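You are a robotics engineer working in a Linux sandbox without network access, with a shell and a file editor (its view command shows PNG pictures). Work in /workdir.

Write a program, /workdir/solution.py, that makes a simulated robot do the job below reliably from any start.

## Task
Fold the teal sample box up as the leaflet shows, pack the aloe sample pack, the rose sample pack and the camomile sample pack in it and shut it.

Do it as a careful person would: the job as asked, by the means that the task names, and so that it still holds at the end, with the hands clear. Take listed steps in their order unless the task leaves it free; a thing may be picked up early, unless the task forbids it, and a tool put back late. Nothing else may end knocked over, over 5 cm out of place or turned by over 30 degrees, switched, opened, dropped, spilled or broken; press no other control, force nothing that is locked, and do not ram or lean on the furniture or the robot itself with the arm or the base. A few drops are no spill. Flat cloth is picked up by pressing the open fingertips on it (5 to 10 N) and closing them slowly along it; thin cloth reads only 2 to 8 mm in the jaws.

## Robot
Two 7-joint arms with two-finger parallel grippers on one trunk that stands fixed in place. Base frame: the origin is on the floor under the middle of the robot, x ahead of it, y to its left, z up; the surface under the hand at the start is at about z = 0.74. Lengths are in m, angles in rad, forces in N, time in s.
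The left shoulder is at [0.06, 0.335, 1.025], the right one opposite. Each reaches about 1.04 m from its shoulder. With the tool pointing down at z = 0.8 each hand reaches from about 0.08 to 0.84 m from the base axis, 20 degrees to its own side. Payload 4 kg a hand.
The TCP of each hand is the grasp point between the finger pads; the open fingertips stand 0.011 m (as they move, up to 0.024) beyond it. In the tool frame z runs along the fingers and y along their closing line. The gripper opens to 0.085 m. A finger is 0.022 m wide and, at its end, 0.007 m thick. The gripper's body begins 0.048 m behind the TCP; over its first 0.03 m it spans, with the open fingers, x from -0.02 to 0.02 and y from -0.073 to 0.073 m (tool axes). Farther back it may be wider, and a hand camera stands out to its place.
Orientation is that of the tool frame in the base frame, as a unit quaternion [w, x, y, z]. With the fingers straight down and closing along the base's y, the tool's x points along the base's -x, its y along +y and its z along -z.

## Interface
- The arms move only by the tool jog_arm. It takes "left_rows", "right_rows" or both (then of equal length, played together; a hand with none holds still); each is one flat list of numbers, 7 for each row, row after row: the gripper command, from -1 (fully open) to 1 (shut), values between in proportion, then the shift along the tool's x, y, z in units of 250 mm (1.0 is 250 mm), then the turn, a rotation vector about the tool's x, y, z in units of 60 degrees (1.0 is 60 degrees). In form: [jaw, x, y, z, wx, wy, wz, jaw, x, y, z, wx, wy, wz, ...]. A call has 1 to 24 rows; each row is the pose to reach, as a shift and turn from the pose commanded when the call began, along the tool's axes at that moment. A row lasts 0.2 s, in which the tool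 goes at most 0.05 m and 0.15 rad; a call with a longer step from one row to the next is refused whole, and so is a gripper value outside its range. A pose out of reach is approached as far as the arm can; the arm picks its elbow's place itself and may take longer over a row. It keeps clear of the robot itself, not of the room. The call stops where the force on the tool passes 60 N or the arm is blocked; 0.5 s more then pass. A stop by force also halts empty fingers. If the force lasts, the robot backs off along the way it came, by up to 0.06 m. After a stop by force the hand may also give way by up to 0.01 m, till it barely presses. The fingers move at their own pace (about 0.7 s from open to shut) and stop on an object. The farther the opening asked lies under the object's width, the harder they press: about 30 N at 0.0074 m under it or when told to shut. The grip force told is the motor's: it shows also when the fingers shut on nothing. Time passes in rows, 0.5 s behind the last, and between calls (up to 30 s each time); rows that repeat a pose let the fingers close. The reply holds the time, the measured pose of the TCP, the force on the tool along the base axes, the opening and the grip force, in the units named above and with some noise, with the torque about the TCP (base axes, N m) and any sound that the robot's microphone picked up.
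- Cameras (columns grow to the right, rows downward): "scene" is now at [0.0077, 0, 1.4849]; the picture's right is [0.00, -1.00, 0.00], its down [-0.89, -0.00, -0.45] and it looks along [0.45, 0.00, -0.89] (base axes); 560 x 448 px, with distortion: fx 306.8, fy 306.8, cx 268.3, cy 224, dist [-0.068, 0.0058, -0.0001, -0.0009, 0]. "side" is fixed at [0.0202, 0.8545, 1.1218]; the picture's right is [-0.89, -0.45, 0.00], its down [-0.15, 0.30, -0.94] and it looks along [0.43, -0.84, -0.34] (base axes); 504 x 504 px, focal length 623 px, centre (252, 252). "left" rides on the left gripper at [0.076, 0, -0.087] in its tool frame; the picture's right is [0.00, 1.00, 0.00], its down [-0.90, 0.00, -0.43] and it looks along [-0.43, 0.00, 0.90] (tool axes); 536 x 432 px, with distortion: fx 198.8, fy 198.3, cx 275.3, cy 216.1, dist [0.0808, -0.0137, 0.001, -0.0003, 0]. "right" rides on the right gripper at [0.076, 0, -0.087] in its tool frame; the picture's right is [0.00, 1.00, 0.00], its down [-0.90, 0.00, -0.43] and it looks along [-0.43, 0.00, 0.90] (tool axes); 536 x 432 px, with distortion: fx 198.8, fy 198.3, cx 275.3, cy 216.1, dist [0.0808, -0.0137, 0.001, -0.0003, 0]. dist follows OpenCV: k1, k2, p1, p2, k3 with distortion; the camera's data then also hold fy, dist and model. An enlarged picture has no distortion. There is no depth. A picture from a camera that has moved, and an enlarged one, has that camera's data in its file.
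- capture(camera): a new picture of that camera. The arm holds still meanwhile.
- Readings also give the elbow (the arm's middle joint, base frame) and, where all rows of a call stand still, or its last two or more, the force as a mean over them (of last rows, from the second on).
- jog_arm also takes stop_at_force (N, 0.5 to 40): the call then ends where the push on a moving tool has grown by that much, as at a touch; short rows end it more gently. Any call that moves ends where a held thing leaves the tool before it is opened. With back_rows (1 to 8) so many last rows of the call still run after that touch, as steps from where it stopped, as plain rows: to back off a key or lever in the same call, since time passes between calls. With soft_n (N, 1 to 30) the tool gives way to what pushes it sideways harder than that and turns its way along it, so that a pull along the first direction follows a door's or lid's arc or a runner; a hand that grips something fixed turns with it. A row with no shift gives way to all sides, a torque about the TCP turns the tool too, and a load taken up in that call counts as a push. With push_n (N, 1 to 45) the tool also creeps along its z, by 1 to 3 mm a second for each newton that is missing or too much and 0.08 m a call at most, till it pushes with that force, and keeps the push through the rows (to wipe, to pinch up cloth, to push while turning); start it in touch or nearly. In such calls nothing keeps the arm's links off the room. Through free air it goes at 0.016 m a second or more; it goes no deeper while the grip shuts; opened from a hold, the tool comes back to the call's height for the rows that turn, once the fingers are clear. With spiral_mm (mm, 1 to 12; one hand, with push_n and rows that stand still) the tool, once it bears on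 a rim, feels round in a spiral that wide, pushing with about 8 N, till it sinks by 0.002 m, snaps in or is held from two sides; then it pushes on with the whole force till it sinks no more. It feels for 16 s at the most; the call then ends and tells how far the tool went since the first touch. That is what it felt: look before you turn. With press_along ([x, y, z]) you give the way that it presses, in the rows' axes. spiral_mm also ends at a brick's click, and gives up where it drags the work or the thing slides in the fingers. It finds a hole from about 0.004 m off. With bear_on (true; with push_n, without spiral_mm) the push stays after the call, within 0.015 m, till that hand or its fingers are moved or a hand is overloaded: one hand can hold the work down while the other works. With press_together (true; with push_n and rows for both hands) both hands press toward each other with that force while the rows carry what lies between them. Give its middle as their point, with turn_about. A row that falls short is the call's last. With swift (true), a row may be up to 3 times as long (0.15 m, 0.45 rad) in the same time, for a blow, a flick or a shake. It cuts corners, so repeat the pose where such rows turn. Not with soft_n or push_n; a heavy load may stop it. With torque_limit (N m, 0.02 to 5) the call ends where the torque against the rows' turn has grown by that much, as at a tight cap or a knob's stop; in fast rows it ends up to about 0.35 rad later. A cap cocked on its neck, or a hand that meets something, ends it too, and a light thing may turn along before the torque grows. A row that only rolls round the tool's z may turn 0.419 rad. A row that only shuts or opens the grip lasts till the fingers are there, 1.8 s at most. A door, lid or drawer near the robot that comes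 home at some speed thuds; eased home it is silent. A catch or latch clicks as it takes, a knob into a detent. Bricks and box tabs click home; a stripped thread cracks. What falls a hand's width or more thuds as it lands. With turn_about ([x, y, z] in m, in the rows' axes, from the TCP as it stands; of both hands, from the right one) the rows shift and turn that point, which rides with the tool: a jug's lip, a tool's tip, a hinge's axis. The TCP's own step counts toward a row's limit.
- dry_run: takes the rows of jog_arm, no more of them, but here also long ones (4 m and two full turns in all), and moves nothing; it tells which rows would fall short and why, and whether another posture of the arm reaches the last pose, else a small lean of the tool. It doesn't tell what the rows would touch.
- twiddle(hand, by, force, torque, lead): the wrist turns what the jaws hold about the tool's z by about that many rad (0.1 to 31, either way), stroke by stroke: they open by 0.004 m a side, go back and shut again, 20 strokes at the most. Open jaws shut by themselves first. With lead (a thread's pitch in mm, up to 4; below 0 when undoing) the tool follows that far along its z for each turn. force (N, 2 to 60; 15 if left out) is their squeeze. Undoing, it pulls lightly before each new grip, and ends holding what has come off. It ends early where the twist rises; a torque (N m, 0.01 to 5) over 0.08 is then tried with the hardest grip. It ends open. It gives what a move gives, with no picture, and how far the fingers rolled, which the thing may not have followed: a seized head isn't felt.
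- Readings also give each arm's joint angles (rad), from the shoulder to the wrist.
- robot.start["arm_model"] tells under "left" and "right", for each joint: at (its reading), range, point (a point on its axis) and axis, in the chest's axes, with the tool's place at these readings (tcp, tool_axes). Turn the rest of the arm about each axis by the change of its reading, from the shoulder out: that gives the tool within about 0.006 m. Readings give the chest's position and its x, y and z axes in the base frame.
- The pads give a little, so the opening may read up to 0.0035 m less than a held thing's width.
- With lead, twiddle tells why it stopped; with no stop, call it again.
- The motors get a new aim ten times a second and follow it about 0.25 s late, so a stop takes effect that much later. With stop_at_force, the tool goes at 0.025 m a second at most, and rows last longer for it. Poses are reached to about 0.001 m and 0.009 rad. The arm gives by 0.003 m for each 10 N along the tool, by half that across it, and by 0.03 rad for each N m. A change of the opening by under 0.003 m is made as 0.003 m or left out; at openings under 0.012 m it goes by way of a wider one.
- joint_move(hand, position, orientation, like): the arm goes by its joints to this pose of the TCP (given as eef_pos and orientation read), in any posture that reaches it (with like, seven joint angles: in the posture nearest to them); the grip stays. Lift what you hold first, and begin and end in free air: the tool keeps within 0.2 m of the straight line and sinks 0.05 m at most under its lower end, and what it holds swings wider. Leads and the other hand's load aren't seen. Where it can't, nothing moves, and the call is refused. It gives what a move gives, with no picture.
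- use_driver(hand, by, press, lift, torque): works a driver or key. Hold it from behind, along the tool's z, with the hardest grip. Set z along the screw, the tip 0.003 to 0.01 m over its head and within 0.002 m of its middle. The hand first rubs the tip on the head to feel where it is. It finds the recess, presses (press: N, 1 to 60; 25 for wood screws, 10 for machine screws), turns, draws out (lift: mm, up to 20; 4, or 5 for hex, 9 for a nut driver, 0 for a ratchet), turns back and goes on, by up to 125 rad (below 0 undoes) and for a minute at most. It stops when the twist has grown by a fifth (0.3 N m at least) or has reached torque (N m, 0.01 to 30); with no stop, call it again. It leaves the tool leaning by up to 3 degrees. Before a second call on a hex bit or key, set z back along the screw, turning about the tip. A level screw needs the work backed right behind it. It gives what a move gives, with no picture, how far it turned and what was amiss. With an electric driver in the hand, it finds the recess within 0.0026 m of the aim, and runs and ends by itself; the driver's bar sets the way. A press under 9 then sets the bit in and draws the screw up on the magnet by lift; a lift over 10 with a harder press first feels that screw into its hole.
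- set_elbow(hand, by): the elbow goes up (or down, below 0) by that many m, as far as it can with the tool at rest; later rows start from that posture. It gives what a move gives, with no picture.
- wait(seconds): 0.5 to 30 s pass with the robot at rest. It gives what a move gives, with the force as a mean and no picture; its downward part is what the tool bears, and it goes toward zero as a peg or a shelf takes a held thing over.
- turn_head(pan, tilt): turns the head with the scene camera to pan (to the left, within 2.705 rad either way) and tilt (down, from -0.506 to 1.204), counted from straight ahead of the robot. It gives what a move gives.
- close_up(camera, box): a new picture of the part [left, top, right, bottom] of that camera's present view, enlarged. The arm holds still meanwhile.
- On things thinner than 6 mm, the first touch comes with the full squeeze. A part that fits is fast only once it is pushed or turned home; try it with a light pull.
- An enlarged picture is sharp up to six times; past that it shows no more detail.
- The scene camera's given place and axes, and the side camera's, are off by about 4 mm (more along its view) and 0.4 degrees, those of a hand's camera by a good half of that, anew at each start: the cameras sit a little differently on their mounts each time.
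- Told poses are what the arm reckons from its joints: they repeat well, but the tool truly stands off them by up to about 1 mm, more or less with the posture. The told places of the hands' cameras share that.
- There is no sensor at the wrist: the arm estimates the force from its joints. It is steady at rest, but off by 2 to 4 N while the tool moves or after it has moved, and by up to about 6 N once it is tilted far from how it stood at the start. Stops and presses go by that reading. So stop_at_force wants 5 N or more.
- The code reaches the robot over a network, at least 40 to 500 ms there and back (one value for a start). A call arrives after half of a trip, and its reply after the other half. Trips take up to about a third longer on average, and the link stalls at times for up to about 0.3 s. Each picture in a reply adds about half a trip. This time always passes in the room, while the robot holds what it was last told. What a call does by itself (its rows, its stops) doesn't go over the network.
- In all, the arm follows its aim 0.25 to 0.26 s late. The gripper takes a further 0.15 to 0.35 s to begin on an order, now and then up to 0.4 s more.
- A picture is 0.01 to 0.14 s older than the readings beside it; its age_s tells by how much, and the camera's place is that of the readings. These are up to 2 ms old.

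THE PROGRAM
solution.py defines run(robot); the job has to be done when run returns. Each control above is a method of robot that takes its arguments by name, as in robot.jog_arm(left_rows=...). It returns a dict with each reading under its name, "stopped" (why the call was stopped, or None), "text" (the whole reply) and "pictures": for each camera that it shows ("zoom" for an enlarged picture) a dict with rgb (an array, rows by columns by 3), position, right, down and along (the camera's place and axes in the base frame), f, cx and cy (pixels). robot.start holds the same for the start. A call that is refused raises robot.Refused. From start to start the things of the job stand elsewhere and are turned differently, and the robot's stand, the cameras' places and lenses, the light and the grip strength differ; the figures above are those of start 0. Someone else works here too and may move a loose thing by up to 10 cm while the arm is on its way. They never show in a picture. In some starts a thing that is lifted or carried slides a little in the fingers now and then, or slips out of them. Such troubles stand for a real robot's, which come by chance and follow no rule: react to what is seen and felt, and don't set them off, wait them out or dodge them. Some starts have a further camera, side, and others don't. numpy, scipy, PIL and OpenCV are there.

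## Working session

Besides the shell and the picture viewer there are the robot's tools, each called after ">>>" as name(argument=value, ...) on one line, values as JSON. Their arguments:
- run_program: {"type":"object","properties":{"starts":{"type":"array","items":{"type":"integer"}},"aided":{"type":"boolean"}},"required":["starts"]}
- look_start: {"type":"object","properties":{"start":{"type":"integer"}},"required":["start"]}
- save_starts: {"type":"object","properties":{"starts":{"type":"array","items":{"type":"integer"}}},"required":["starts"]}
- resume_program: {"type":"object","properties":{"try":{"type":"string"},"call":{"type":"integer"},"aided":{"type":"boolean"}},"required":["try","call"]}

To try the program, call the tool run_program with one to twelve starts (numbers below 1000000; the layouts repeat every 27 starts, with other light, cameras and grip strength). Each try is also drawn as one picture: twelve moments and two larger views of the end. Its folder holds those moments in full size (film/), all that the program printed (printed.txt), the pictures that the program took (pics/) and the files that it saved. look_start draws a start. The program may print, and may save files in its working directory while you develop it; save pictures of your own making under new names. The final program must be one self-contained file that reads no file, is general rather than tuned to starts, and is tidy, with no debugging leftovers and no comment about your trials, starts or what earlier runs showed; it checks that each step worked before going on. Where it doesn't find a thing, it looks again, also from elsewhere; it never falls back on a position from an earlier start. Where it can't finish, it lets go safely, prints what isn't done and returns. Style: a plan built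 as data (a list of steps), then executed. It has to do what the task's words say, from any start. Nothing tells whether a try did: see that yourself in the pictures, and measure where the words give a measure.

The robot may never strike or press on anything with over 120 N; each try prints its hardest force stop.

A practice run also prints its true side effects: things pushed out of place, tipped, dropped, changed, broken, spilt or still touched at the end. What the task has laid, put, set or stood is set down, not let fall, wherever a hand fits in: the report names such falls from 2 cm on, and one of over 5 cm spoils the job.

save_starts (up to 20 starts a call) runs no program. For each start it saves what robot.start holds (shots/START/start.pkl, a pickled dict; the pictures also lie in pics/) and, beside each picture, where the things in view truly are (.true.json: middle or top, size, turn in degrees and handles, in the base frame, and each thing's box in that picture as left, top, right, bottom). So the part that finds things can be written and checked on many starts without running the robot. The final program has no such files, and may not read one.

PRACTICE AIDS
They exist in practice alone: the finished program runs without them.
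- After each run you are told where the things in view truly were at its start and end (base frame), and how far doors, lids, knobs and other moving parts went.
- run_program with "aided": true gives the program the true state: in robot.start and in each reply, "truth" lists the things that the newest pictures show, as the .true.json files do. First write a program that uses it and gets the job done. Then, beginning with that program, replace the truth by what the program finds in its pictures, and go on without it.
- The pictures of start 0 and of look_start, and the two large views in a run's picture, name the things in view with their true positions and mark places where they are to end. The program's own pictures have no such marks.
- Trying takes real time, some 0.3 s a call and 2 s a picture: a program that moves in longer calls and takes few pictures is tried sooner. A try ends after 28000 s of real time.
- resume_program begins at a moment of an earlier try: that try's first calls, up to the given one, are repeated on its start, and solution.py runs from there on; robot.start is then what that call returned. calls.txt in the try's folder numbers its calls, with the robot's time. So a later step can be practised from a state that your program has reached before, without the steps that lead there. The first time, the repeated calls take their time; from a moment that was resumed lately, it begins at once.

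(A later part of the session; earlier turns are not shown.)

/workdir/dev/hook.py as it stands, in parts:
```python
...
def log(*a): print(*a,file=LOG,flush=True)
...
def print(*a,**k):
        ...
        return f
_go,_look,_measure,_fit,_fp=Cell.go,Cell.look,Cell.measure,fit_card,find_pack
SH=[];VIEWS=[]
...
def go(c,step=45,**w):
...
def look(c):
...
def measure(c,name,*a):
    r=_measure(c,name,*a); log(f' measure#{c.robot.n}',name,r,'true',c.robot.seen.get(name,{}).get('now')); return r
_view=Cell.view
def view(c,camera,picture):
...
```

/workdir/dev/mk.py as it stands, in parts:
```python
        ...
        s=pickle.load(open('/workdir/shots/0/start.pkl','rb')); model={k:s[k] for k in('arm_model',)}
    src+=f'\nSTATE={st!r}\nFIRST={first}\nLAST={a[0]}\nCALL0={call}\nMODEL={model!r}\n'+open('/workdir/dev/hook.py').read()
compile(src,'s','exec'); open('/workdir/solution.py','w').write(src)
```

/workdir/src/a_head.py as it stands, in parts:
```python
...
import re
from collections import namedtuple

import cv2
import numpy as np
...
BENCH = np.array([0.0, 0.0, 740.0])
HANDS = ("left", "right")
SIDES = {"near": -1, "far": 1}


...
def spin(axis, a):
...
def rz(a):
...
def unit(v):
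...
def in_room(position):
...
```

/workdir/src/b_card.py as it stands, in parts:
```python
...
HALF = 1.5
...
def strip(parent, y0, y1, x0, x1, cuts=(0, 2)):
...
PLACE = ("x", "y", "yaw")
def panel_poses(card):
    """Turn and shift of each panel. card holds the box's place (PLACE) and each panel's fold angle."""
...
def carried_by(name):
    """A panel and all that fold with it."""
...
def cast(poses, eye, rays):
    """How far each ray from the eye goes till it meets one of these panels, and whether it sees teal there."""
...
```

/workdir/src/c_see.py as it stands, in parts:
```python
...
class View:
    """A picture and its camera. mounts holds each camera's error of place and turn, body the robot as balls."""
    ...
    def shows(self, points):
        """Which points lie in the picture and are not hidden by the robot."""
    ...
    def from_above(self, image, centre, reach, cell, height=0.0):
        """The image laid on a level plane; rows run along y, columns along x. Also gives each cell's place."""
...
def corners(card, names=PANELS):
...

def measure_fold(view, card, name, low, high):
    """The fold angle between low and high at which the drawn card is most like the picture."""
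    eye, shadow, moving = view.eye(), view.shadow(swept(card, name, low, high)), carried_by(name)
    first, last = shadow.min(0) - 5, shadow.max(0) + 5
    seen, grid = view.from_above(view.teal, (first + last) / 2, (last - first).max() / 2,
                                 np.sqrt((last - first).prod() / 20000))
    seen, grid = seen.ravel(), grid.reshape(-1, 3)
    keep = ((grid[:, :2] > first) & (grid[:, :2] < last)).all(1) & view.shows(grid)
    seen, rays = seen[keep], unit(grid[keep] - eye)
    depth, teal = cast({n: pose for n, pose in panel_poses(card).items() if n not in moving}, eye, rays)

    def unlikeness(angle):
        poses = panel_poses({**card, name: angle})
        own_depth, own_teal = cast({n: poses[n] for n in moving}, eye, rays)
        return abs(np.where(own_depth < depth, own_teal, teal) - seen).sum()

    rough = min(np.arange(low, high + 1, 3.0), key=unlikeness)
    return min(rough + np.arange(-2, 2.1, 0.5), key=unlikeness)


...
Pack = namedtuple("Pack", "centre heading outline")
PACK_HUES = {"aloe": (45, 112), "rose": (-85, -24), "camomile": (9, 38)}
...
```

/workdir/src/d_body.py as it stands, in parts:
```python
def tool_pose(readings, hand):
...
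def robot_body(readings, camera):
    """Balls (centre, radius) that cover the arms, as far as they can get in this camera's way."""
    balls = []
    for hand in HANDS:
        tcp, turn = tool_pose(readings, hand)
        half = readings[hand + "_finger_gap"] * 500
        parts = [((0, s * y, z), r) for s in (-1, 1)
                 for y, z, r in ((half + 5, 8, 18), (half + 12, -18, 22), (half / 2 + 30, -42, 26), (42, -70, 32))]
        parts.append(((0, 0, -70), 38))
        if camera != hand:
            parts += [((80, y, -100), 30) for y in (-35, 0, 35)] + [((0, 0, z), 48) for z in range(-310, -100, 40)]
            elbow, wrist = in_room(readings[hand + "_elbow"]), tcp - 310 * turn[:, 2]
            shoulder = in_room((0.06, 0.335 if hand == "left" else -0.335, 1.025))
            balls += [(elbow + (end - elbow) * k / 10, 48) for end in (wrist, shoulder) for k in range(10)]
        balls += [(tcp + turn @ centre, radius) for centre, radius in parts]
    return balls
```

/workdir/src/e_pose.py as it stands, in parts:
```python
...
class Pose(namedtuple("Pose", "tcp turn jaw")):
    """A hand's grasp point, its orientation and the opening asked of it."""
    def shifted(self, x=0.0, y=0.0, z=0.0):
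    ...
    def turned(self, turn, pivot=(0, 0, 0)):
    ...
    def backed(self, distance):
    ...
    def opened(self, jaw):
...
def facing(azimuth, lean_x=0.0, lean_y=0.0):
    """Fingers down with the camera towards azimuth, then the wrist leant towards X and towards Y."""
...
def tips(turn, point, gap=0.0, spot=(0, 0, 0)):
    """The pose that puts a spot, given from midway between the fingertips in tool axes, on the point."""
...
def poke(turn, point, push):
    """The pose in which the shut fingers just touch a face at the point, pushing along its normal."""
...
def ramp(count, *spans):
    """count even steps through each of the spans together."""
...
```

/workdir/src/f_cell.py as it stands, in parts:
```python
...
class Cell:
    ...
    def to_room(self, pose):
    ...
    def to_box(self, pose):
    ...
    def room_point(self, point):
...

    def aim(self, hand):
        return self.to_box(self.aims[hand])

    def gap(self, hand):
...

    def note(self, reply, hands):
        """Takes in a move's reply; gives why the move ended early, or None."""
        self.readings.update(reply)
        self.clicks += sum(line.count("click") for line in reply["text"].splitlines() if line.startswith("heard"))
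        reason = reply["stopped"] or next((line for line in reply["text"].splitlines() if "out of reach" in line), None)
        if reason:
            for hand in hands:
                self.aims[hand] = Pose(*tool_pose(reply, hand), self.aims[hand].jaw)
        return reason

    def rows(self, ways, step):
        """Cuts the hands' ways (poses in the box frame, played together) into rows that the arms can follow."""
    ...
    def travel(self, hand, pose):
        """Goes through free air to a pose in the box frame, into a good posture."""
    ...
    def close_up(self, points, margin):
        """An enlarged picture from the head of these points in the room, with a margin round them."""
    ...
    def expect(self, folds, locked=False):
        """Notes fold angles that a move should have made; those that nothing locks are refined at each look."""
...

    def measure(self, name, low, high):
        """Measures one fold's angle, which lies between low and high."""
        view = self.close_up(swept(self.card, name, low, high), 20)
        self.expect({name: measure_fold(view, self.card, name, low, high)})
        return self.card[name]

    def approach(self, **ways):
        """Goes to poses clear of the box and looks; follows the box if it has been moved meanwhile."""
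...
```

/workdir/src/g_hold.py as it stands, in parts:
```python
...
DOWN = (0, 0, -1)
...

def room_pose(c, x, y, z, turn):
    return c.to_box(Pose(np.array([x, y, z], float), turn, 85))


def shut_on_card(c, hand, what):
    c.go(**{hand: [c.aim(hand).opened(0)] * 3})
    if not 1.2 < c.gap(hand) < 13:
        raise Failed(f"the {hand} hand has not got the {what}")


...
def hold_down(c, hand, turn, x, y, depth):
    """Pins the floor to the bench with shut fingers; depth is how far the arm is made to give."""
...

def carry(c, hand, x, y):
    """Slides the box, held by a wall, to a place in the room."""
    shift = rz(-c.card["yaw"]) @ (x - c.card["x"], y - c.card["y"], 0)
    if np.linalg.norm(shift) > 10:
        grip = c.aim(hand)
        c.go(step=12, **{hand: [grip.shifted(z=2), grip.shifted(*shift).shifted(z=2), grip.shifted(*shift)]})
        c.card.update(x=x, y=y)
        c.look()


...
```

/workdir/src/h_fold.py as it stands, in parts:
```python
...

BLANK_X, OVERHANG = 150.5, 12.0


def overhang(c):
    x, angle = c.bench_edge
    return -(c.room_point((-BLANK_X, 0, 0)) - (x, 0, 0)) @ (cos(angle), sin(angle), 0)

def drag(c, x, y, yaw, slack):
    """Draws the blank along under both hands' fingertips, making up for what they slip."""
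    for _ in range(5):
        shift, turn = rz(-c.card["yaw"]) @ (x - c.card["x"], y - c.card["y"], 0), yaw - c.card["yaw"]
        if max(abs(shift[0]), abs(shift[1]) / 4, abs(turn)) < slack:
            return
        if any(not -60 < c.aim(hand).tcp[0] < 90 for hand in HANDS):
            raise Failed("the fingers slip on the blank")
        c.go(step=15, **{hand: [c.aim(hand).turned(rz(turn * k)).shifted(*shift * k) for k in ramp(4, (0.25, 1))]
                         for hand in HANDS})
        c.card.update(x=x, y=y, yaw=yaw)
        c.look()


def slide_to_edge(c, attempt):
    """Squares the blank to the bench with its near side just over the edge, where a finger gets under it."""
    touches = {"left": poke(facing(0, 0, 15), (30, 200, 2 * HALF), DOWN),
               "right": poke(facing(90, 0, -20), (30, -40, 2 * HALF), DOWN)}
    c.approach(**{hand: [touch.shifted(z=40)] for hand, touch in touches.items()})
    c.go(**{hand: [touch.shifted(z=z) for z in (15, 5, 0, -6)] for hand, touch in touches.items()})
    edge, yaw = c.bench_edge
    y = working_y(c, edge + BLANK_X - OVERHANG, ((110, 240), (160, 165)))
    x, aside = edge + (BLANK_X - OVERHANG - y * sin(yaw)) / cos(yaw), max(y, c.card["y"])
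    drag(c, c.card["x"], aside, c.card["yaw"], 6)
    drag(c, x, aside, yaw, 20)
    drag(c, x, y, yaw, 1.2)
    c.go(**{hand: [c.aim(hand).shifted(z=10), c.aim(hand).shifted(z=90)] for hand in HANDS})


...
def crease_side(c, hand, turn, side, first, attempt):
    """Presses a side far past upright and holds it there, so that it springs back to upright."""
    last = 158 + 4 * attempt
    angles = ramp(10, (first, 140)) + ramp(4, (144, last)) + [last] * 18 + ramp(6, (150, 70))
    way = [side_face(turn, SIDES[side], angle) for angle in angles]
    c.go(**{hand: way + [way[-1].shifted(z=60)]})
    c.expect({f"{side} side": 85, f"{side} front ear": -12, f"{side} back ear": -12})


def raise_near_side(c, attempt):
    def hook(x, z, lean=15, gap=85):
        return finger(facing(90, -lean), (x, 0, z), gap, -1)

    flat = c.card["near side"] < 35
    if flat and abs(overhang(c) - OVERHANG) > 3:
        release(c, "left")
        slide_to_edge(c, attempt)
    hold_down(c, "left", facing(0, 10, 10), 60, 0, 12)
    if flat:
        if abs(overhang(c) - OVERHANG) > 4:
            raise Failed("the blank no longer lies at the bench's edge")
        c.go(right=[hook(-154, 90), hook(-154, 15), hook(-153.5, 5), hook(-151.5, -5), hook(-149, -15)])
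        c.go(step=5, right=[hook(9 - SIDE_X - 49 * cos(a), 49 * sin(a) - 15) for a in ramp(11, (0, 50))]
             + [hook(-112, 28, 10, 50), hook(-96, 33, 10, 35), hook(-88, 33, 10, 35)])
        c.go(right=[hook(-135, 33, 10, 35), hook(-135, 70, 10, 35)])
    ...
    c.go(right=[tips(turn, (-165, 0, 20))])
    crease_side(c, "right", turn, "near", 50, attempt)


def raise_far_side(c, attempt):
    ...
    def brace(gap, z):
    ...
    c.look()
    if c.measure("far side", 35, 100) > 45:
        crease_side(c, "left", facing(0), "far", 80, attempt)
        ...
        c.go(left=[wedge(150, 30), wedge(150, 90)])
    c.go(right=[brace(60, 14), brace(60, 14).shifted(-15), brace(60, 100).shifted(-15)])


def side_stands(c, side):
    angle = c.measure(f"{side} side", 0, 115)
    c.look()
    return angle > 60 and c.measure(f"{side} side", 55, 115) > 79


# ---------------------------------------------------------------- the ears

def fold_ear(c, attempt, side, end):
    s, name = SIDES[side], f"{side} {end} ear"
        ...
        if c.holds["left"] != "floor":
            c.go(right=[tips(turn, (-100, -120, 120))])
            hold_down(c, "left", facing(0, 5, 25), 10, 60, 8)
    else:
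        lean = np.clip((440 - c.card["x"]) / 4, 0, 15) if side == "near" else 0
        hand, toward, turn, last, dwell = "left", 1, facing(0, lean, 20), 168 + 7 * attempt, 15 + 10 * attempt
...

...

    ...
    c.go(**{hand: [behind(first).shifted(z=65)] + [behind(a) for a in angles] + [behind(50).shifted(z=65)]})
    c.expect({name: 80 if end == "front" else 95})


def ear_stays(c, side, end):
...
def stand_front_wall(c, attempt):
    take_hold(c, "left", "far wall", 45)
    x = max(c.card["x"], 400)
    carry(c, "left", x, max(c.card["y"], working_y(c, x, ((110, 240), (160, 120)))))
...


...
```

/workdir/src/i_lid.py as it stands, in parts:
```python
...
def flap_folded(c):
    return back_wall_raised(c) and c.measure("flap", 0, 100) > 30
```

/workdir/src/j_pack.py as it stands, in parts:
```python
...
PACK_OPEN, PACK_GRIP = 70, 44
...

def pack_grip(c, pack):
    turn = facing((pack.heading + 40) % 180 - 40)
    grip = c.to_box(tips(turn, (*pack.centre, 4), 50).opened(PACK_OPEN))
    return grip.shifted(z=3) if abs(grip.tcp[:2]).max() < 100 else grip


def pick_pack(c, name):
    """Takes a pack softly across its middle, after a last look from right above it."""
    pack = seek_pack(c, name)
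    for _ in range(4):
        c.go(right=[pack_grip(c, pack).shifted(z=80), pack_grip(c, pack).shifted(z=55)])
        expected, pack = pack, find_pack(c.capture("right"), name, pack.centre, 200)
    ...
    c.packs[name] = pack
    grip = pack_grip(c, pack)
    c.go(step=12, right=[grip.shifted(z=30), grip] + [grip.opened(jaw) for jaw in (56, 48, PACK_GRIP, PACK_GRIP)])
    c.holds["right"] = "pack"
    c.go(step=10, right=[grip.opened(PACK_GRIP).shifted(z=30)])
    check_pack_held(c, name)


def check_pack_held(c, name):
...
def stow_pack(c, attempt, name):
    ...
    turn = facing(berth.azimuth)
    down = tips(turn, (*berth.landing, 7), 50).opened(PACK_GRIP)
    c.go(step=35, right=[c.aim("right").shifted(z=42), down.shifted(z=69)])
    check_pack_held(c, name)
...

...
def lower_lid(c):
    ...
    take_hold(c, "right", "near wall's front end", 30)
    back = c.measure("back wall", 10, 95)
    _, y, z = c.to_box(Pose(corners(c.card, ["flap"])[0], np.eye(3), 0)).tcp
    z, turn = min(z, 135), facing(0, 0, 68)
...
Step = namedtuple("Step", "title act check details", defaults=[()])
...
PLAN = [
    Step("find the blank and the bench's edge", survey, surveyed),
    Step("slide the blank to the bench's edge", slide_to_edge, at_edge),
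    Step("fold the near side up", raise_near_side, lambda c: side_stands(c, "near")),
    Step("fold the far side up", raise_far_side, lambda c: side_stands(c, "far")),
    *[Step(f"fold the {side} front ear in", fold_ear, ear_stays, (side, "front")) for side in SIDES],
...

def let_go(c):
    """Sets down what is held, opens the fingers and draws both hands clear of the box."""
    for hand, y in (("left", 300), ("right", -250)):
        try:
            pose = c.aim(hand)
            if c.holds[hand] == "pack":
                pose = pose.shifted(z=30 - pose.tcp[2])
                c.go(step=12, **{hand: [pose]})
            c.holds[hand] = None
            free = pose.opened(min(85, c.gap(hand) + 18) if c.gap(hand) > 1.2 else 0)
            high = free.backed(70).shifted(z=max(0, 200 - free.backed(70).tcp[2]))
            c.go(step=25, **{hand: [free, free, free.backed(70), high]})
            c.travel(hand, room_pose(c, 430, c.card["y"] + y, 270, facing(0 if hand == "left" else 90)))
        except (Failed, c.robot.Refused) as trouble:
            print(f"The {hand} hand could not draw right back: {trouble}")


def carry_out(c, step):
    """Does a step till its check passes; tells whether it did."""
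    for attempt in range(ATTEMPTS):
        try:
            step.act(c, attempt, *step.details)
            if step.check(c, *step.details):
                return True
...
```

```bash
cd /workdir && python3 - <<'E'
import re
def sub(f,a,b,n=1):
    s=open('src/'+f).read(); assert s.count(a)>=1,(f,a); open('src/'+f,'w').write(s.replace(a,b) if n==0 else s.replace(a,b,n))
open('dev/ed.py','w').write('''def sub(f,a,b):
    import glob
    f=glob.glob('/workdir/src/'+f+'_*.py')[0] if len(f)==1 else f
    s=open(f).read(); assert s.count(a)==1,(f,a,s.count(a)); open(f,'w').write(s.replace(a,b))
def func(f,name,new):
    """replace a top-level def (or a method if name has a dot) by new text"""
    import glob,ast
    f=glob.glob('/workdir/src/'+f+'_*.py')[0]; s=open(f).read(); L=s.split('\\n'); body=ast.parse(s).body
    for part in name.split('.'):
        node=[n for n in body if getattr(n,'name','')==part][0]; body=node.body
    a=min([node.lineno]+[d.lineno for d in node.decorator_list])-1; b=node.end_lineno
    if not new.strip():
        while b<len(L) and not L[b].strip(): b+=1
    L[a:b]=new.strip('\\n').split('\\n') if new.strip() else []
    open(f,'w').write('\\n'.join(L))
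''')
E
python3 - <<'E'
import sys; sys.path.insert(0,'/workdir/dev')
from ed import *
sub('a','HANDS = ("left", "right")\n','HANDS = ("left", "right")\nSHOULDERS = {"left": np.array([60.0, 335.0, 285.0]), "right": np.array([60.0, -335.0, 285.0])}\n')
sub('d','''            shoulder = in_room((0.06, 0.335 if hand == "left" else -0.335, 1.025))
            balls += [(elbow + (end - elbow) * k / 10, 48) for end in (wrist, shoulder) for k in range(10)]''','''            balls += [(elbow + (end - elbow) * k / 10, 48) for end in (wrist, SHOULDERS[hand]) for k in range(10)]''')
func('c','swept','''
def swept(card, name, low, high, panels):
    """Corners of the space that these panels take while one fold goes from low to high."""
    return np.vstack([corners({**card, name: angle}, panels) for angle in np.linspace(low, high, 5)])
''')
func('c','measure_fold','''
def measure_fold(view, card, name, low, high, space):
    """The fold angle between low and high at which the drawn card is most like the picture of that space."""
    eye, shadow, moving = view.eye(), view.shadow(space), carried_by(name)
    first, last = shadow.min(0) - 3, shadow.max(0) + 3
    seen, grid = view.from_above(view.teal, (first + last) / 2, (last - first).max() / 2,
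                                 np.sqrt((last - first).prod() / 15000))
    seen, grid = seen.ravel(), grid.reshape(-1, 3)
    keep = ((grid[:, :2] > first) & (grid[:, :2] < last)).all(1) & view.shows(grid)
    seen, rays = seen[keep], unit(grid[keep] - eye)
    depth, teal = cast({n: pose for n, pose in panel_poses(card).items() if n not in moving}, eye, rays)

    def unlikeness(angle):
        poses = panel_poses({**card, name: angle})
        own_depth, own_teal = cast({n: poses[n] for n in moving}, eye, rays)
        return abs(np.where(own_depth < depth, own_teal, teal) - seen).sum()

    rough = min(np.arange(low, high + 1, 2.0), key=unlikeness)
    return min(rough + np.arange(-1.5, 1.6, 0.5), key=unlikeness)
''')
func('f','Cell.measure','''
    def measure(self, name, low, high):
        """Measures one fold's angle, which lies between low and high, by the panels that are firm with it."""
        space = swept(self.card, name, low, high, {name, *set(carried_by(name)) - self.springy})
        self.expect({name: measure_fold(self.close_up(space, 20), self.card, name, low, high, space)})
        return self.card[name]
''')
func('f','Cell.note','''
    def note(self, reply, hands):
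        """Takes in a move's reply; gives why the move ended early or fell well short, or None."""
        self.readings.update(reply)
        self.clicks += sum(line.count("click") for line in reply["text"].splitlines() if line.startswith("heard"))
        short = max(map(float, re.findall(r"short by ([\\d.]+) m", reply["text"])), default=0) * 1000
        for hand in hands:
            if reply["stopped"] or f"{hand} hand out of reach" in reply["text"]:
                self.aims[hand] = Pose(*tool_pose(reply, hand), self.aims[hand].jaw)
        return reply["stopped"] or (f"a pose is {short:.0f} mm out of reach" if short > 6 else None)
''')
sub('g','''def shut_on_card(''','''def in_reach(c, hand, turn, point):
    """The turn, leant towards the shoulder or away from it if the arm needs that to touch the point."""
    reach = (c.room_point(point - 334 * turn[:, 2]) - SHOULDERS[hand]) * (1, 1, 0) @ rz(c.card["yaw"])
    length = np.linalg.norm(reach)
    return spin(np.cross((0, 0, 1), unit(reach)), np.degrees((np.clip(length, 340, 660) - length) / 300)) @ turn


def shut_on_card(''')
func('h','drag','''
def drag(c, x, y, yaw, slack):
    """Draws the blank along under both hands' fingertips, making up for what they slip."""
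    for _ in range(6):
        shift, turn = rz(-c.card["yaw"]) @ (x - c.card["x"], y - c.card["y"], 0), yaw - c.card["yaw"]
        if max(abs(shift[0]), abs(shift[1]) / 4, abs(turn) / 1.5) < slack:
            return
        if any(np.linalg.norm(c.aim(hand).tcp[:2] - DRAG_SPOTS[hand].point[:2]) > 40 for hand in HANDS):
            lift_fingers(c)
            set_fingers(c)
        slips = {hand: (c.aim(hand).tcp - dragging(c, hand).tcp) * (1, 1, 0) for hand in HANDS}
        ways = {hand: [] for hand in HANDS}
        for place in ramp(5, *zip([c.card[key] for key in PLACE], (x, y, yaw)))[1:]:
            c.card.update(zip(PLACE, place))
            for hand in HANDS:
                ways[hand].append(c.to_room(dragging(c, hand).shifted(*slips[hand])))
        c.go(step=15, **{hand: list(map(c.to_box, way)) for hand, way in ways.items()})
        c.look()
''')
sub('h','''def drag(''','''def dragging(c, hand, height=None):
    turn, point, depth = DRAG_SPOTS[hand]
    return poke(in_reach(c, hand, turn, point), point, DOWN).shifted(z=-depth if height is None else height)


def set_fingers(c):
    c.approach(**{hand: [dragging(c, hand, 40)] for hand in HANDS})
    c.go(**{hand: [dragging(c, hand, height) for height in (15, 5, 0, None)] for hand in HANDS})


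def lift_fingers(c):
    c.go(**{hand: [c.aim(hand).shifted(z=10), c.aim(hand).shifted(z=70)] for hand in HANDS})


def drag(''')
sub('h','BLANK_X, OVERHANG = 150.5, 12.0\n','''BLANK_X, OVERHANG = 150.5, 12.0
Spot = namedtuple("Spot", "turn point depth")
DRAG_SPOTS = {"left": Spot(facing(0, 0, 15), (20, 215, 2 * HALF), 8),
              "right": Spot(facing(90, 0, -20), (20, -35, 2 * HALF), 4.5)}
''')
sub('h','''    touches = {"left": poke(facing(0, 0, 15), (30, 200, 2 * HALF), DOWN),
               "right": poke(facing(90, 0, -20), (30, -40, 2 * HALF), DOWN)}
    c.approach(**{hand: [touch.shifted(z=40)] for hand, touch in touches.items()})
    c.go(**{hand: [touch.shifted(z=z) for z in (15, 5, 0, -6)] for hand, touch in touches.items()})
''','''    set_fingers(c)
''')
sub('h','''    c.go(**{hand: [c.aim(hand).shifted(z=10), c.aim(hand).shifted(z=90)] for hand in HANDS})
''','''    lift_fingers(c)
''')
sub('h','''    last = 158 + 4 * attempt
    angles = ramp(10, (first, 140)) + ramp(4, (144, last)) + [last] * 18 + ramp(6, (150, 70))''','''    last = 157 + 2 * attempt
    angles = ramp(10, (first, 140)) + ramp(4, (144, last)) + [last] * 32 + ramp(6, (150, 70))''')
func('h','side_stands','''
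def side_stands(c, side):
    if c.card[f"{side} side"] < 45 or c.measure(f"{side} side", 0 if side == "near" else 45, 115) < 45:
        return False
    for end in ("front", "back"):
        c.measure(f"{side} {end} ear", -50, 30)
    c.look()
    return c.card[f"{side} side"] > 79
''')
sub('h','c.measure("far side", 35, 100) > 45','c.measure("far side", 0, 100) > 45')
func('j','let_go','''
def let_go(c):
    """Sets down what is held, opens the fingers and draws both hands clear of the box."""
    def open_and_rise(hand):
        pose = c.aim(hand)
        if c.holds[hand] == "pack":
            pose = pose.shifted(z=30 - pose.tcp[2])
            c.go(step=12, **{hand: [pose]})
        c.holds[hand] = None
        free = pose.opened(min(85, c.gap(hand) + 18) if c.gap(hand) > 1.2 else 0)
        back = free.backed(70)
        c.go(step=25, **{hand: [free, free, back, back.shifted(z=max(0, 200 - back.tcp[2]))]})

    def stand_by(hand):
        c.travel(hand, room_pose(c, 430, 450, 270, facing(0)) if hand == "left" else room_pose(c, 430, -150, 270, facing(90)))

    for move in (open_and_rise, stand_by):
        for hand in HANDS:
            try:
                move(hand)
            except (Failed, c.robot.Refused) as trouble:
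                print(f"The {hand} hand could not draw right back: {trouble}")
''')
sub('/workdir/dev/hook.py',"r=_measure(c,name,*a); log(","r=_measure(c,name,*a); VIEWS[-1]['measure']=(name,*a); log(")
E
cat > dev/t_meas.py <<'E'
# replay logged measures: t_meas.py run...
import sys,pickle,glob
exec(open('/workdir/dev/t_see.py').read().split("if __name__")[0])
def load(run):
    out={}
    for v in pickle.load(open(f'/workdir/runs/{run}/views.pkl','rb')):
        v['view']=lambda v=v: View(v['camera'],dict(v['pic'],rgb=cv2.imread(f"/workdir/runs/{run}/v{v['n']:03d}.jpg")[...,::-1]),v['mounts'],v['body']); out[v['n']]=v
    return out
def meas(v,name,low,high):
    space=swept(v['card'],name,low,high,{name,*set(carried_by(name))-v['springy']})
    return measure_fold(v['view'](),v['card'],name,low,high,space)
if __name__=='__main__':
  for run in sys.argv[1:]:
    for n,v in load(run).items():
        if 'measure' in v: print(run,n,v['measure'],meas(v,*v['measure']),v['truth'].get(v['measure'][0],{}).get('now'))
E
python3 - <<'E'
exec(open('/workdir/dev/t_meas.py').read().split("\nif __name__")[0])
for run,ns in (('033_start20',(42,55,68,81)),('033_start24',(54,67,80,93))):
    V=load(run)
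    for n in ns: t=time.time(); print(run,n,meas(V[n],'near side',0,115),V[n]['truth']['near side']['now'],round(time.time()-t,2))
E
```

```text
033_start20 42 72.0 72.9 0.11
033_start20 55 91.5 89.9 0.1
033_start20 68 62.5 93.3 0.09
033_start20 81 96.0 95.1 0.08
033_start24 54 73.0 73.2 0.07
033_start24 67 91.0 91.3 0.07
033_start24 80 94.0 94.2 0.07
033_start24 93 95.0 95.5 0.07
```

```bash
cd /workdir && python3 - <<'E'
exec(open('/workdir/dev/t_meas.py').read().split("\nif __name__")[0])
ims=[]
for run,n in (('033_start20',68),('033_start24',80)):
    v=load(run)[n]['view']()
    ims.append(np.vstack([v.rgb[140:300,200:560,::-1],np.dstack([v.teal[140:300,200:560]*255]*3)]))
cv2.imwrite('/tmp/m.png',cv2.resize(np.hstack(ims).astype(np.uint8),None,fx=2,fy=2))
E
```

```text
(no output)
```

View /tmp/m.png

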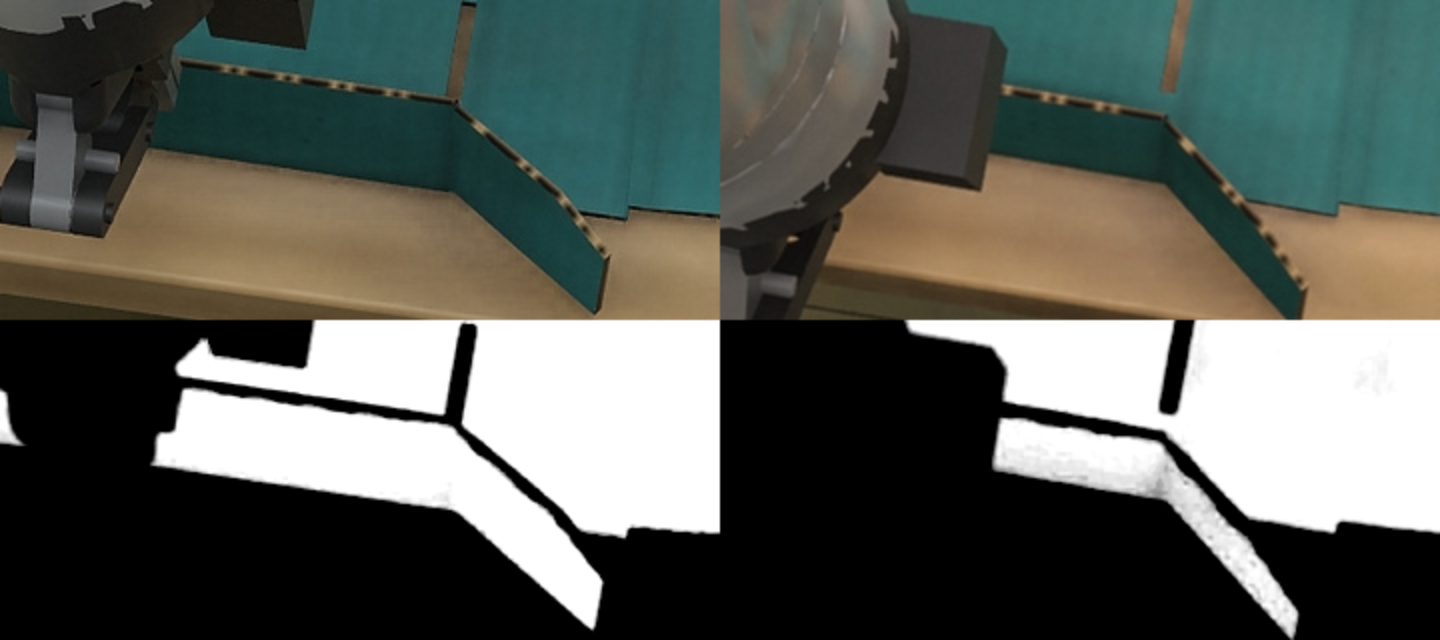

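```bash
cd /workdir && python3 - <<'E'
import sys; sys.path.insert(0,'/workdir/dev')
from ed import *
sub('g','''def carry(''','''def stand_aside(c, *hands):
    """Takes free hands, which are above the walls, out of the head's view of the box's floor."""
    c.go(**{hand: [ASIDE[hand]] for hand in hands})


def carry(''')
sub('g','''}


def room_pose''','''}
ASIDE = {"left": tips(facing(0, 0, 25), (20, 190, 110)), "right": tips(facing(90, 0, -25), (-20, -170, 110))}


def room_pose''')
sub('h','''    crease_side(c, "right", turn, "near", 50, attempt)
''','''    crease_side(c, "right", turn, "near", 50, attempt)
    stand_aside(c, "right")
''')
sub('h','''brace(60, 100).shifted(-15)])
''','''brace(60, 100).shifted(-15)])
    stand_aside(c, *HANDS)
''')
sub('h','''    c.expect({name: 80 if end == "front" else 95})
''','''    c.expect({name: 80 if end == "front" else 95})
    stand_aside(c, hand)
''')
sub('h','''            c.go(right=[tips(turn, (-100, -120, 120))])
''','')
E
cat > dev/dry.py <<'E'
# offline reach check of all steps with perfect perception
import sys,pickle,glob
exec(''.join(open(f).read() for f in sorted(glob.glob('/workdir/src/[a-z]_*.py'))))
L=pickle.load(open('/workdir/dev/layouts.pkl','rb')); st=pickle.load(open('/workdir/shots/0/start.pkl','rb'))
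class R:
    start=st; Refused=KeyError
    def wait(s,**k): pass
def segd(a,b,c,d):
    t=np.linspace(0,1,12)[:,None]; P=a+(b-a)*t; Q=c+(d-c)*t
    return np.linalg.norm(P[:,None]-Q,axis=2).min()
class D(Cell):
    def rec(c):
        for h,p in c.aims.items():
            w=p.tcp-310*p.turn[:,2]; c.S.setdefault(h+'_r',[]).append(np.linalg.norm(w-SHOULDERS[h])); c.S.setdefault(h+'_wx',[]).append(w[0])
            if h=='left':
                c.S.setdefault('l_wy',[]).append(w[1])
                if w[1]>c.lay['o'][1]-30: c.S.setdefault('l_wz',[]).append(w[2])
        l,r=c.aims['left'],c.aims['right']
        c.S.setdefault('sep',[]).append(segd(l.tcp-70*l.turn[:,2],l.tcp-310*l.turn[:,2],r.tcp-70*r.turn[:,2],r.tcp-310*r.turn[:,2]))
    def go(c,step=45,**w):
        rows=c.rows(w,step); c.t+=0.2*len(rows)+0.9*(1+len(rows)//24)
        for r in rows: c.aims.update(r); c.rec()
    def travel(c,h,p): c.aims[h]=c.to_room(p); c.rec(); c.t+=3
    def look(c,*a): c.t+=1; return 0
    def measure(c,n,*a): c.t+=1; return c.card[n]
    def gap(c,h): return 9 if c.holds[h]=='front wall' else 3
find_packs=lambda c:None
check_pack_held=lambda c,n:None
seek_pack=lambda c,n:c.packs[n]
find_pack=lambda v,n,*a:CC.packs[n]
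D.capture=lambda c,cam:None
D.close_up=lambda c,*a:None
tot={}
for s,lay in L.items():
    c=CC=D(R()); c.lay=lay; c.card.update(zip(PLACE,lay['box'])); c.bench_edge=(lay['o'][0]+9,0); c.t=0; c.clicks=2
    for n,(x,y,a) in zip(PACK_HUES,lay['packs']): c.packs[n]=Pack(np.array([x,y]),a,np.array([(u,v) for u in(-50,50) for v in(-26,26)])@rz(a)[:2,:2].T+(x,y))
    x,y,_=lay['box']; c.aims={'left':Pose(np.array([x,y+330,190]),facing(0,0,15),85),'right':Pose(np.array([x-30,y-210,190]),facing(90,0,-20),85)}
    for i,step in enumerate(PLAN[1:],1):
        c.S={}; t=c.t; step.act(c,0,*step.details); c.S['t']=[c.t-t]; c.S['y']=[c.card['y']]
        for k,v in c.S.items(): tot.setdefault((i,step.title),{}).setdefault(k,[]).extend([(min(v),s),(max(v),s)])
for (i,t),S in tot.items():
    f=lambda k,fn:'%3.0f@%-2d'%fn(S[k]) if k in S else '  -   '
    print(f'{i:2d} {t[:26]:26s} L',f('left_r',min),f('left_r',max),'R',f('right_r',min),f('right_r',max),'Rwx',f('right_wx',min),'Lwx',f('left_wx',min),'sep',f('sep',min),'Lwy',f('l_wy',max),'Lwz',f('l_wz',min),'y',f('y',max),'t',f('t',max))
E
python3 dev/dry.py
```

```text
 1 slide the blank to the ben L 342@8  657@14 R 324@24 661@3  Rwx 307@24 Lwx 347@5  sep 300@25 Lwy 692@3  Lwz 441@3  y 238@14 t  14@22
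 2 fold the near side up      L 355@8  574@6  R 318@24 627@14 Rwx  99@24 Lwx 374@5  sep 102@6  Lwy 491@14 Lwz   -    y 238@14 t  34@26
 3 fold the far side up       L 340@24 716@6  R 318@24 655@14 Rwx 232@24 Lwx 354@24 sep 141@0  Lwy 569@14 Lwz   -    y 238@14 t  48@21
 4 fold the near front ear in L 313@24 473@7  R 311@24 546@14 Rwx 193@24 Lwx 360@24 sep 195@0  Lwy 526@14 Lwz   -    y 238@14 t  17@26
 5 fold the far front ear in  L 313@24 460@6  R 318@24 662@14 Rwx 314@24 Lwx 373@24 sep 182@0  Lwy 439@14 Lwz   -    y 238@14 t  12@26
 6 fold the front wall up     L 313@24 530@6  R 318@24 649@14 Rwx 314@24 Lwx 373@24 sep 176@2  Lwy 472@14 Lwz   -    y 238@14 t  35@25
 7 roll the inner wall over t L 442@0  522@6  R 341@12 626@14 Rwx 400@0  Lwx 502@9  sep 190@19 Lwy 444@14 Lwz   -    y 238@14 t  16@26
 8 click the tabs home        L 374@12 535@6  R 479@12 648@14 Rwx 350@0  Lwx 400@0  sep 185@19 Lwy 502@14 Lwz   -    y 238@14 t  37@26
 9 make room for the lid      L 374@12 451@7  R 503@12 629@14 Rwx 375@0  Lwx 400@0  sep 265@0  Lwy 502@14 Lwz   -    y 195@3  t  10@22
10 fold the near back ear in  L 246@15 474@6  R 508@0  584@3  Rwx 400@0  Lwx 300@15 sep 173@0  Lwy 526@3  Lwz   -    y 195@3  t  15@22
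11 fold the far back ear in   L 399@0  573@6  R 508@0  584@3  Rwx 400@0  Lwx 420@0  sep 179@0  Lwy 526@3  Lwz   -    y 195@3  t  15@26
12 fold the back wall up      L 421@0  618@3  R 399@0  584@3  Rwx 400@0  Lwx 400@0  sep 120@0  Lwy 817@3  Lwz 320@0  y 195@3  t  21@10
13 turn the far wing up       L 489@0  660@3  R 508@0  584@3  Rwx 400@0  Lwx 405@0  sep 383@0  Lwy 764@3  Lwz 302@0  y 195@3  t  19@26
14 turn the near wing up      L 353@0  615@3  R 508@0  584@3  Rwx 400@0  Lwx 274@0  sep 383@0  Lwy 764@3  Lwz 302@0  y 195@3  t  17@26
15 crease the near wing       L 328@0  527@6  R 508@0  584@3  Rwx 400@0  Lwx 293@0  sep 283@3  Lwy 720@3  Lwz 409@0  y 195@3  t  15@26
16 crease the far wing        L 236@0  457@6  R 508@0  584@3  Rwx 400@0  Lwx 294@0  sep 318@0  Lwy 430@3  Lwz   -    y 195@3  t  14@26
17 fold the lid's flap        L 380@9  621@3  R 402@0  584@3  Rwx 400@0  Lwx 400@0  sep 120@0  Lwy 822@3  Lwz 319@0  y 195@3  t  28@26
18 pack the camomile sample p L 546@0  621@3  R 448@0  708@20 Rwx 373@0  Lwx 400@0  sep 432@0  Lwy 811@3  Lwz 435@0  y 195@3  t  26@0 
19 pack the aloe sample pack  L 546@0  621@3  R 233@24 686@3  Rwx 256@8  Lwx 400@0  sep 381@0  Lwy 811@3  Lwz 435@0  y 195@3  t  23@17
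20 pack the rose sample pack  L 546@0  621@3  R 347@17 687@3  Rwx 372@0  Lwx 400@0  sep 395@0  Lwy 811@3  Lwz 435@0  y 195@3  t  20@17
21 shut the lid               L 342@0  622@3  R 245@0  648@3  Rwx 277@0  Lwx 400@0  sep 162@0  Lwy 833@3  Lwz 227@0  y 195@3  t  49@26
```

```bash
cd /workdir && python3 - <<'E'
import sys; sys.path.insert(0,'/workdir/dev')
from ed import *
sub('h','''    hold_down(c, "left", facing(0, 10, 10), 60, 0, 12)
''','''    stand_aside(c, "right")
    hold_down(c, "left", facing(0, 10, 10), 60, 0, 12)
''')
sub('h','x = max(c.card["x"], 400)','x = max(c.card["x"], 430)')
sub('h','np.clip((440 - c.card["x"]) / 4, 0, 15)','np.clip((460 - c.card["x"]) / 4, 0, 15)')
func('g','in_reach','''
def in_reach(c, hand, turn, point, span=(340, 660)):
    """The turn, leant as far as needed to keep the wrist within that span from the shoulder at the point."""
    reach = (c.room_point(point - 334 * turn[:, 2]) - SHOULDERS[hand]) * (1, 1, 0) @ rz(c.card["yaw"])
    length = np.linalg.norm(reach)
    return spin(np.cross((0, 0, 1), unit(reach)), np.degrees((np.clip(length, *span) - length) / 300)) @ turn
''')
func('j','pack_grip','''
def pack_grip(c, pack):
    """The pose that takes a pack across its middle, and the same grip on a pack lying along X at the origin."""
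    x, y, _ = c.box_point((*pack.centre, 0))
    azimuth, height = (pack.heading + 40) % 180 - 40 - c.card["yaw"], 7 if max(abs(x), abs(y)) < 100 else 4
    turn = in_reach(c, "right", facing(azimuth), np.array([x, y, 0]), (265, 700))
    return (tips(turn, (x, y, height), 50).opened(PACK_OPEN),
            tips(rz(-azimuth) @ turn, (0, 0, 4), 50).opened(PACK_GRIP))
''')
sub('f','''    def aim(self''','''    def box_point(self, point):
        return (np.array(point, float) - (self.card["x"], self.card["y"], 0)) @ rz(self.card["yaw"])

    def aim(self''')
sub('j','c.go(right=[pack_grip(c, pack).shifted(z=80), pack_grip(c, pack).shifted(z=55)])','c.go(right=[pack_grip(c, pack)[0].shifted(z=z) for z in (80, 55)])')
sub('j','    grip = pack_grip(c, pack)\n','    grip, hold = pack_grip(c, pack)\n')
sub('j','''shifted(z=30)])
    check_pack_held(c, name)
''','''shifted(z=30)])
    check_pack_held(c, name)
    return hold
''')
sub('j','''    pick_pack(c, name)
''','''    down = pick_pack(c, name).turned(rz(berth.azimuth)).shifted(*berth.landing, 2 * HALF)
''')
sub('j','''    down = tips(turn, (*berth.landing, 7), 50).opened(PACK_GRIP)
''','')
sub('j','''    back = c.measure("back wall", 10, 95)
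    _, y, z = c.to_box(Pose(corners(c.card, ["flap"])[0], np.eye(3), 0)).tcp''','''    c.measure("back wall", 10, 95)
    _, y, z = c.box_point(corners(c.card, ["flap"])[0])''')
sub('j','''    return back
''','')
sub('j','''    Step("fold the near side up", raise_near_side, lambda c: side_stands(c, "near")),
    Step("fold the far side up", raise_far_side, lambda c: side_stands(c, "far")),''','''    Step("fold the near side up", raise_near_side, partial(side_stands, side="near")),
    Step("fold the far side up", raise_far_side, partial(side_stands, side="far")),''')
sub('a','from collections import namedtuple\n','from collections import namedtuple\nfrom functools import partial\n')
E
python3 dev/dry.py | cut -c1-100; python3 dev/mk.py None
cat > dev/sum.sh <<'E'
#!/bin/bash
# short summary of runs: sum.sh 034
for d in /workdir/runs/$1_*; do echo "#### $(basename $d)"; python3 - $d <<'P'
import sys,re
o=''
for l in open(sys.argv[1]+'/log.txt'):
    l=l.rstrip()
    if l.startswith('=='): m=re.match(r'== (\d+).*t (\d+)$',l); o+=f' [{m[1]}]'
    elif l.startswith(' measure'):
        m=re.match(r' measure#(\d+) (.*) (\S+) true (\S+)',l); nm=''.join(w[0] for w in m[2].split())
        bad=m[4]!='None' and abs(float(m[3])-float(m[4]))>3.5
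        o+=f' {nm}{float(m[3]):.0f}'+(f'(#{m[1]} TRUE {m[4]})' if bad else '')
    elif l.startswith(' look'):
        m=re.search(r'#(\d+).*off (\S+) \[(.*?)\](?: err \[(.*?)\] (\S+))?',l)
        e=max(abs(float(x)) for x in m[4].split()) if m[4] else 0
        if e>2.5 or ',' in m[3]: o+=f' <look#{m[1]} off {m[2]} {m[3]} err {e}>'
    elif l.startswith(('!!','   >>','   REF')): o+='\n  '+l.strip()[:170]+'\n'
print(o.replace('\n\n','\n'))
P
done
E
chmod +x dev/sum.sh
```

```text
 1 slide the blank to the ben L 342@8  657@14 R 324@24 661@3  Rwx 307@24 Lwx 347@5  sep 300@25 Lwy 6
 2 fold the near side up      L 355@8  574@6  R 318@24 627@14 Rwx  99@24 Lwx 355@5  sep 165@6  Lwy 5
 3 fold the far side up       L 340@24 716@6  R 318@24 655@14 Rwx 232@24 Lwx 354@24 sep 141@0  Lwy 5
 4 fold the near front ear in L 313@24 473@7  R 311@24 546@14 Rwx 193@24 Lwx 360@24 sep 195@0  Lwy 5
 5 fold the far front ear in  L 313@24 460@6  R 318@24 662@14 Rwx 314@24 Lwx 373@24 sep 182@0  Lwy 4
 6 fold the front wall up     L 313@24 530@6  R 318@24 651@9  Rwx 314@24 Lwx 373@24 sep 176@2  Lwy 4
 7 roll the inner wall over t L 468@1  522@6  R 368@21 628@9  Rwx 426@1  Lwx 527@1  sep 190@17 Lwy 4
 8 click the tabs home        L 399@21 535@6  R 496@21 650@9  Rwx 376@1  Lwx 426@1  sep 185@17 Lwy 5
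 9 make room for the lid      L 399@21 451@7  R 521@21 631@9  Rwx 401@1  Lwx 426@1  sep 265@0  Lwy 5
10 fold the near back ear in  L 274@15 474@6  R 525@1  584@3  Rwx 426@1  Lwx 330@15 sep 173@1  Lwy 5
11 fold the far back ear in   L 422@1  573@6  R 525@1  584@3  Rwx 426@1  Lwx 446@1  sep 179@0  Lwy 5
12 fold the back wall up      L 442@1  618@3  R 421@1  584@3  Rwx 426@1  Lwx 426@1  sep 120@0  Lwy 8
13 turn the far wing up       L 508@1  660@3  R 525@1  584@3  Rwx 426@1  Lwx 431@1  sep 383@0  Lwy 7
14 turn the near wing up      L 370@1  615@3  R 525@1  584@3  Rwx 426@1  Lwx 300@1  sep 383@0  Lwy 7
15 crease the near wing       L 354@1  527@6  R 525@1  584@3  Rwx 426@1  Lwx 319@1  sep 283@3  Lwy 7
16 crease the far wing        L 261@1  457@6  R 525@1  584@3  Rwx 426@1  Lwx 320@1  sep 318@0  Lwy 4
17 fold the lid's flap        L 393@3  621@3  R 424@1  584@3  Rwx 426@1  Lwx 426@1  sep 120@0  Lwy 8
18 pack the camomile sample p L 563@1  621@3  R 464@25 708@20 Rwx 399@1  Lwx 426@1  sep 432@0  Lwy 8
19 pack the aloe sample pack  L 563@1  621@3  R 270@25 686@3  Rwx 265@5  Lwx 426@1  sep 381@0  Lwy 8
20 pack the rose sample pack  L 563@1  621@3  R 347@17 687@3  Rwx 380@5  Lwx 426@1  sep 395@0  Lwy 8
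21 shut the lid               L 367@1  622@3  R 269@1  648@3  Rwx 302@1  Lwx 426@1  sep 162@0  Lwy 8
```

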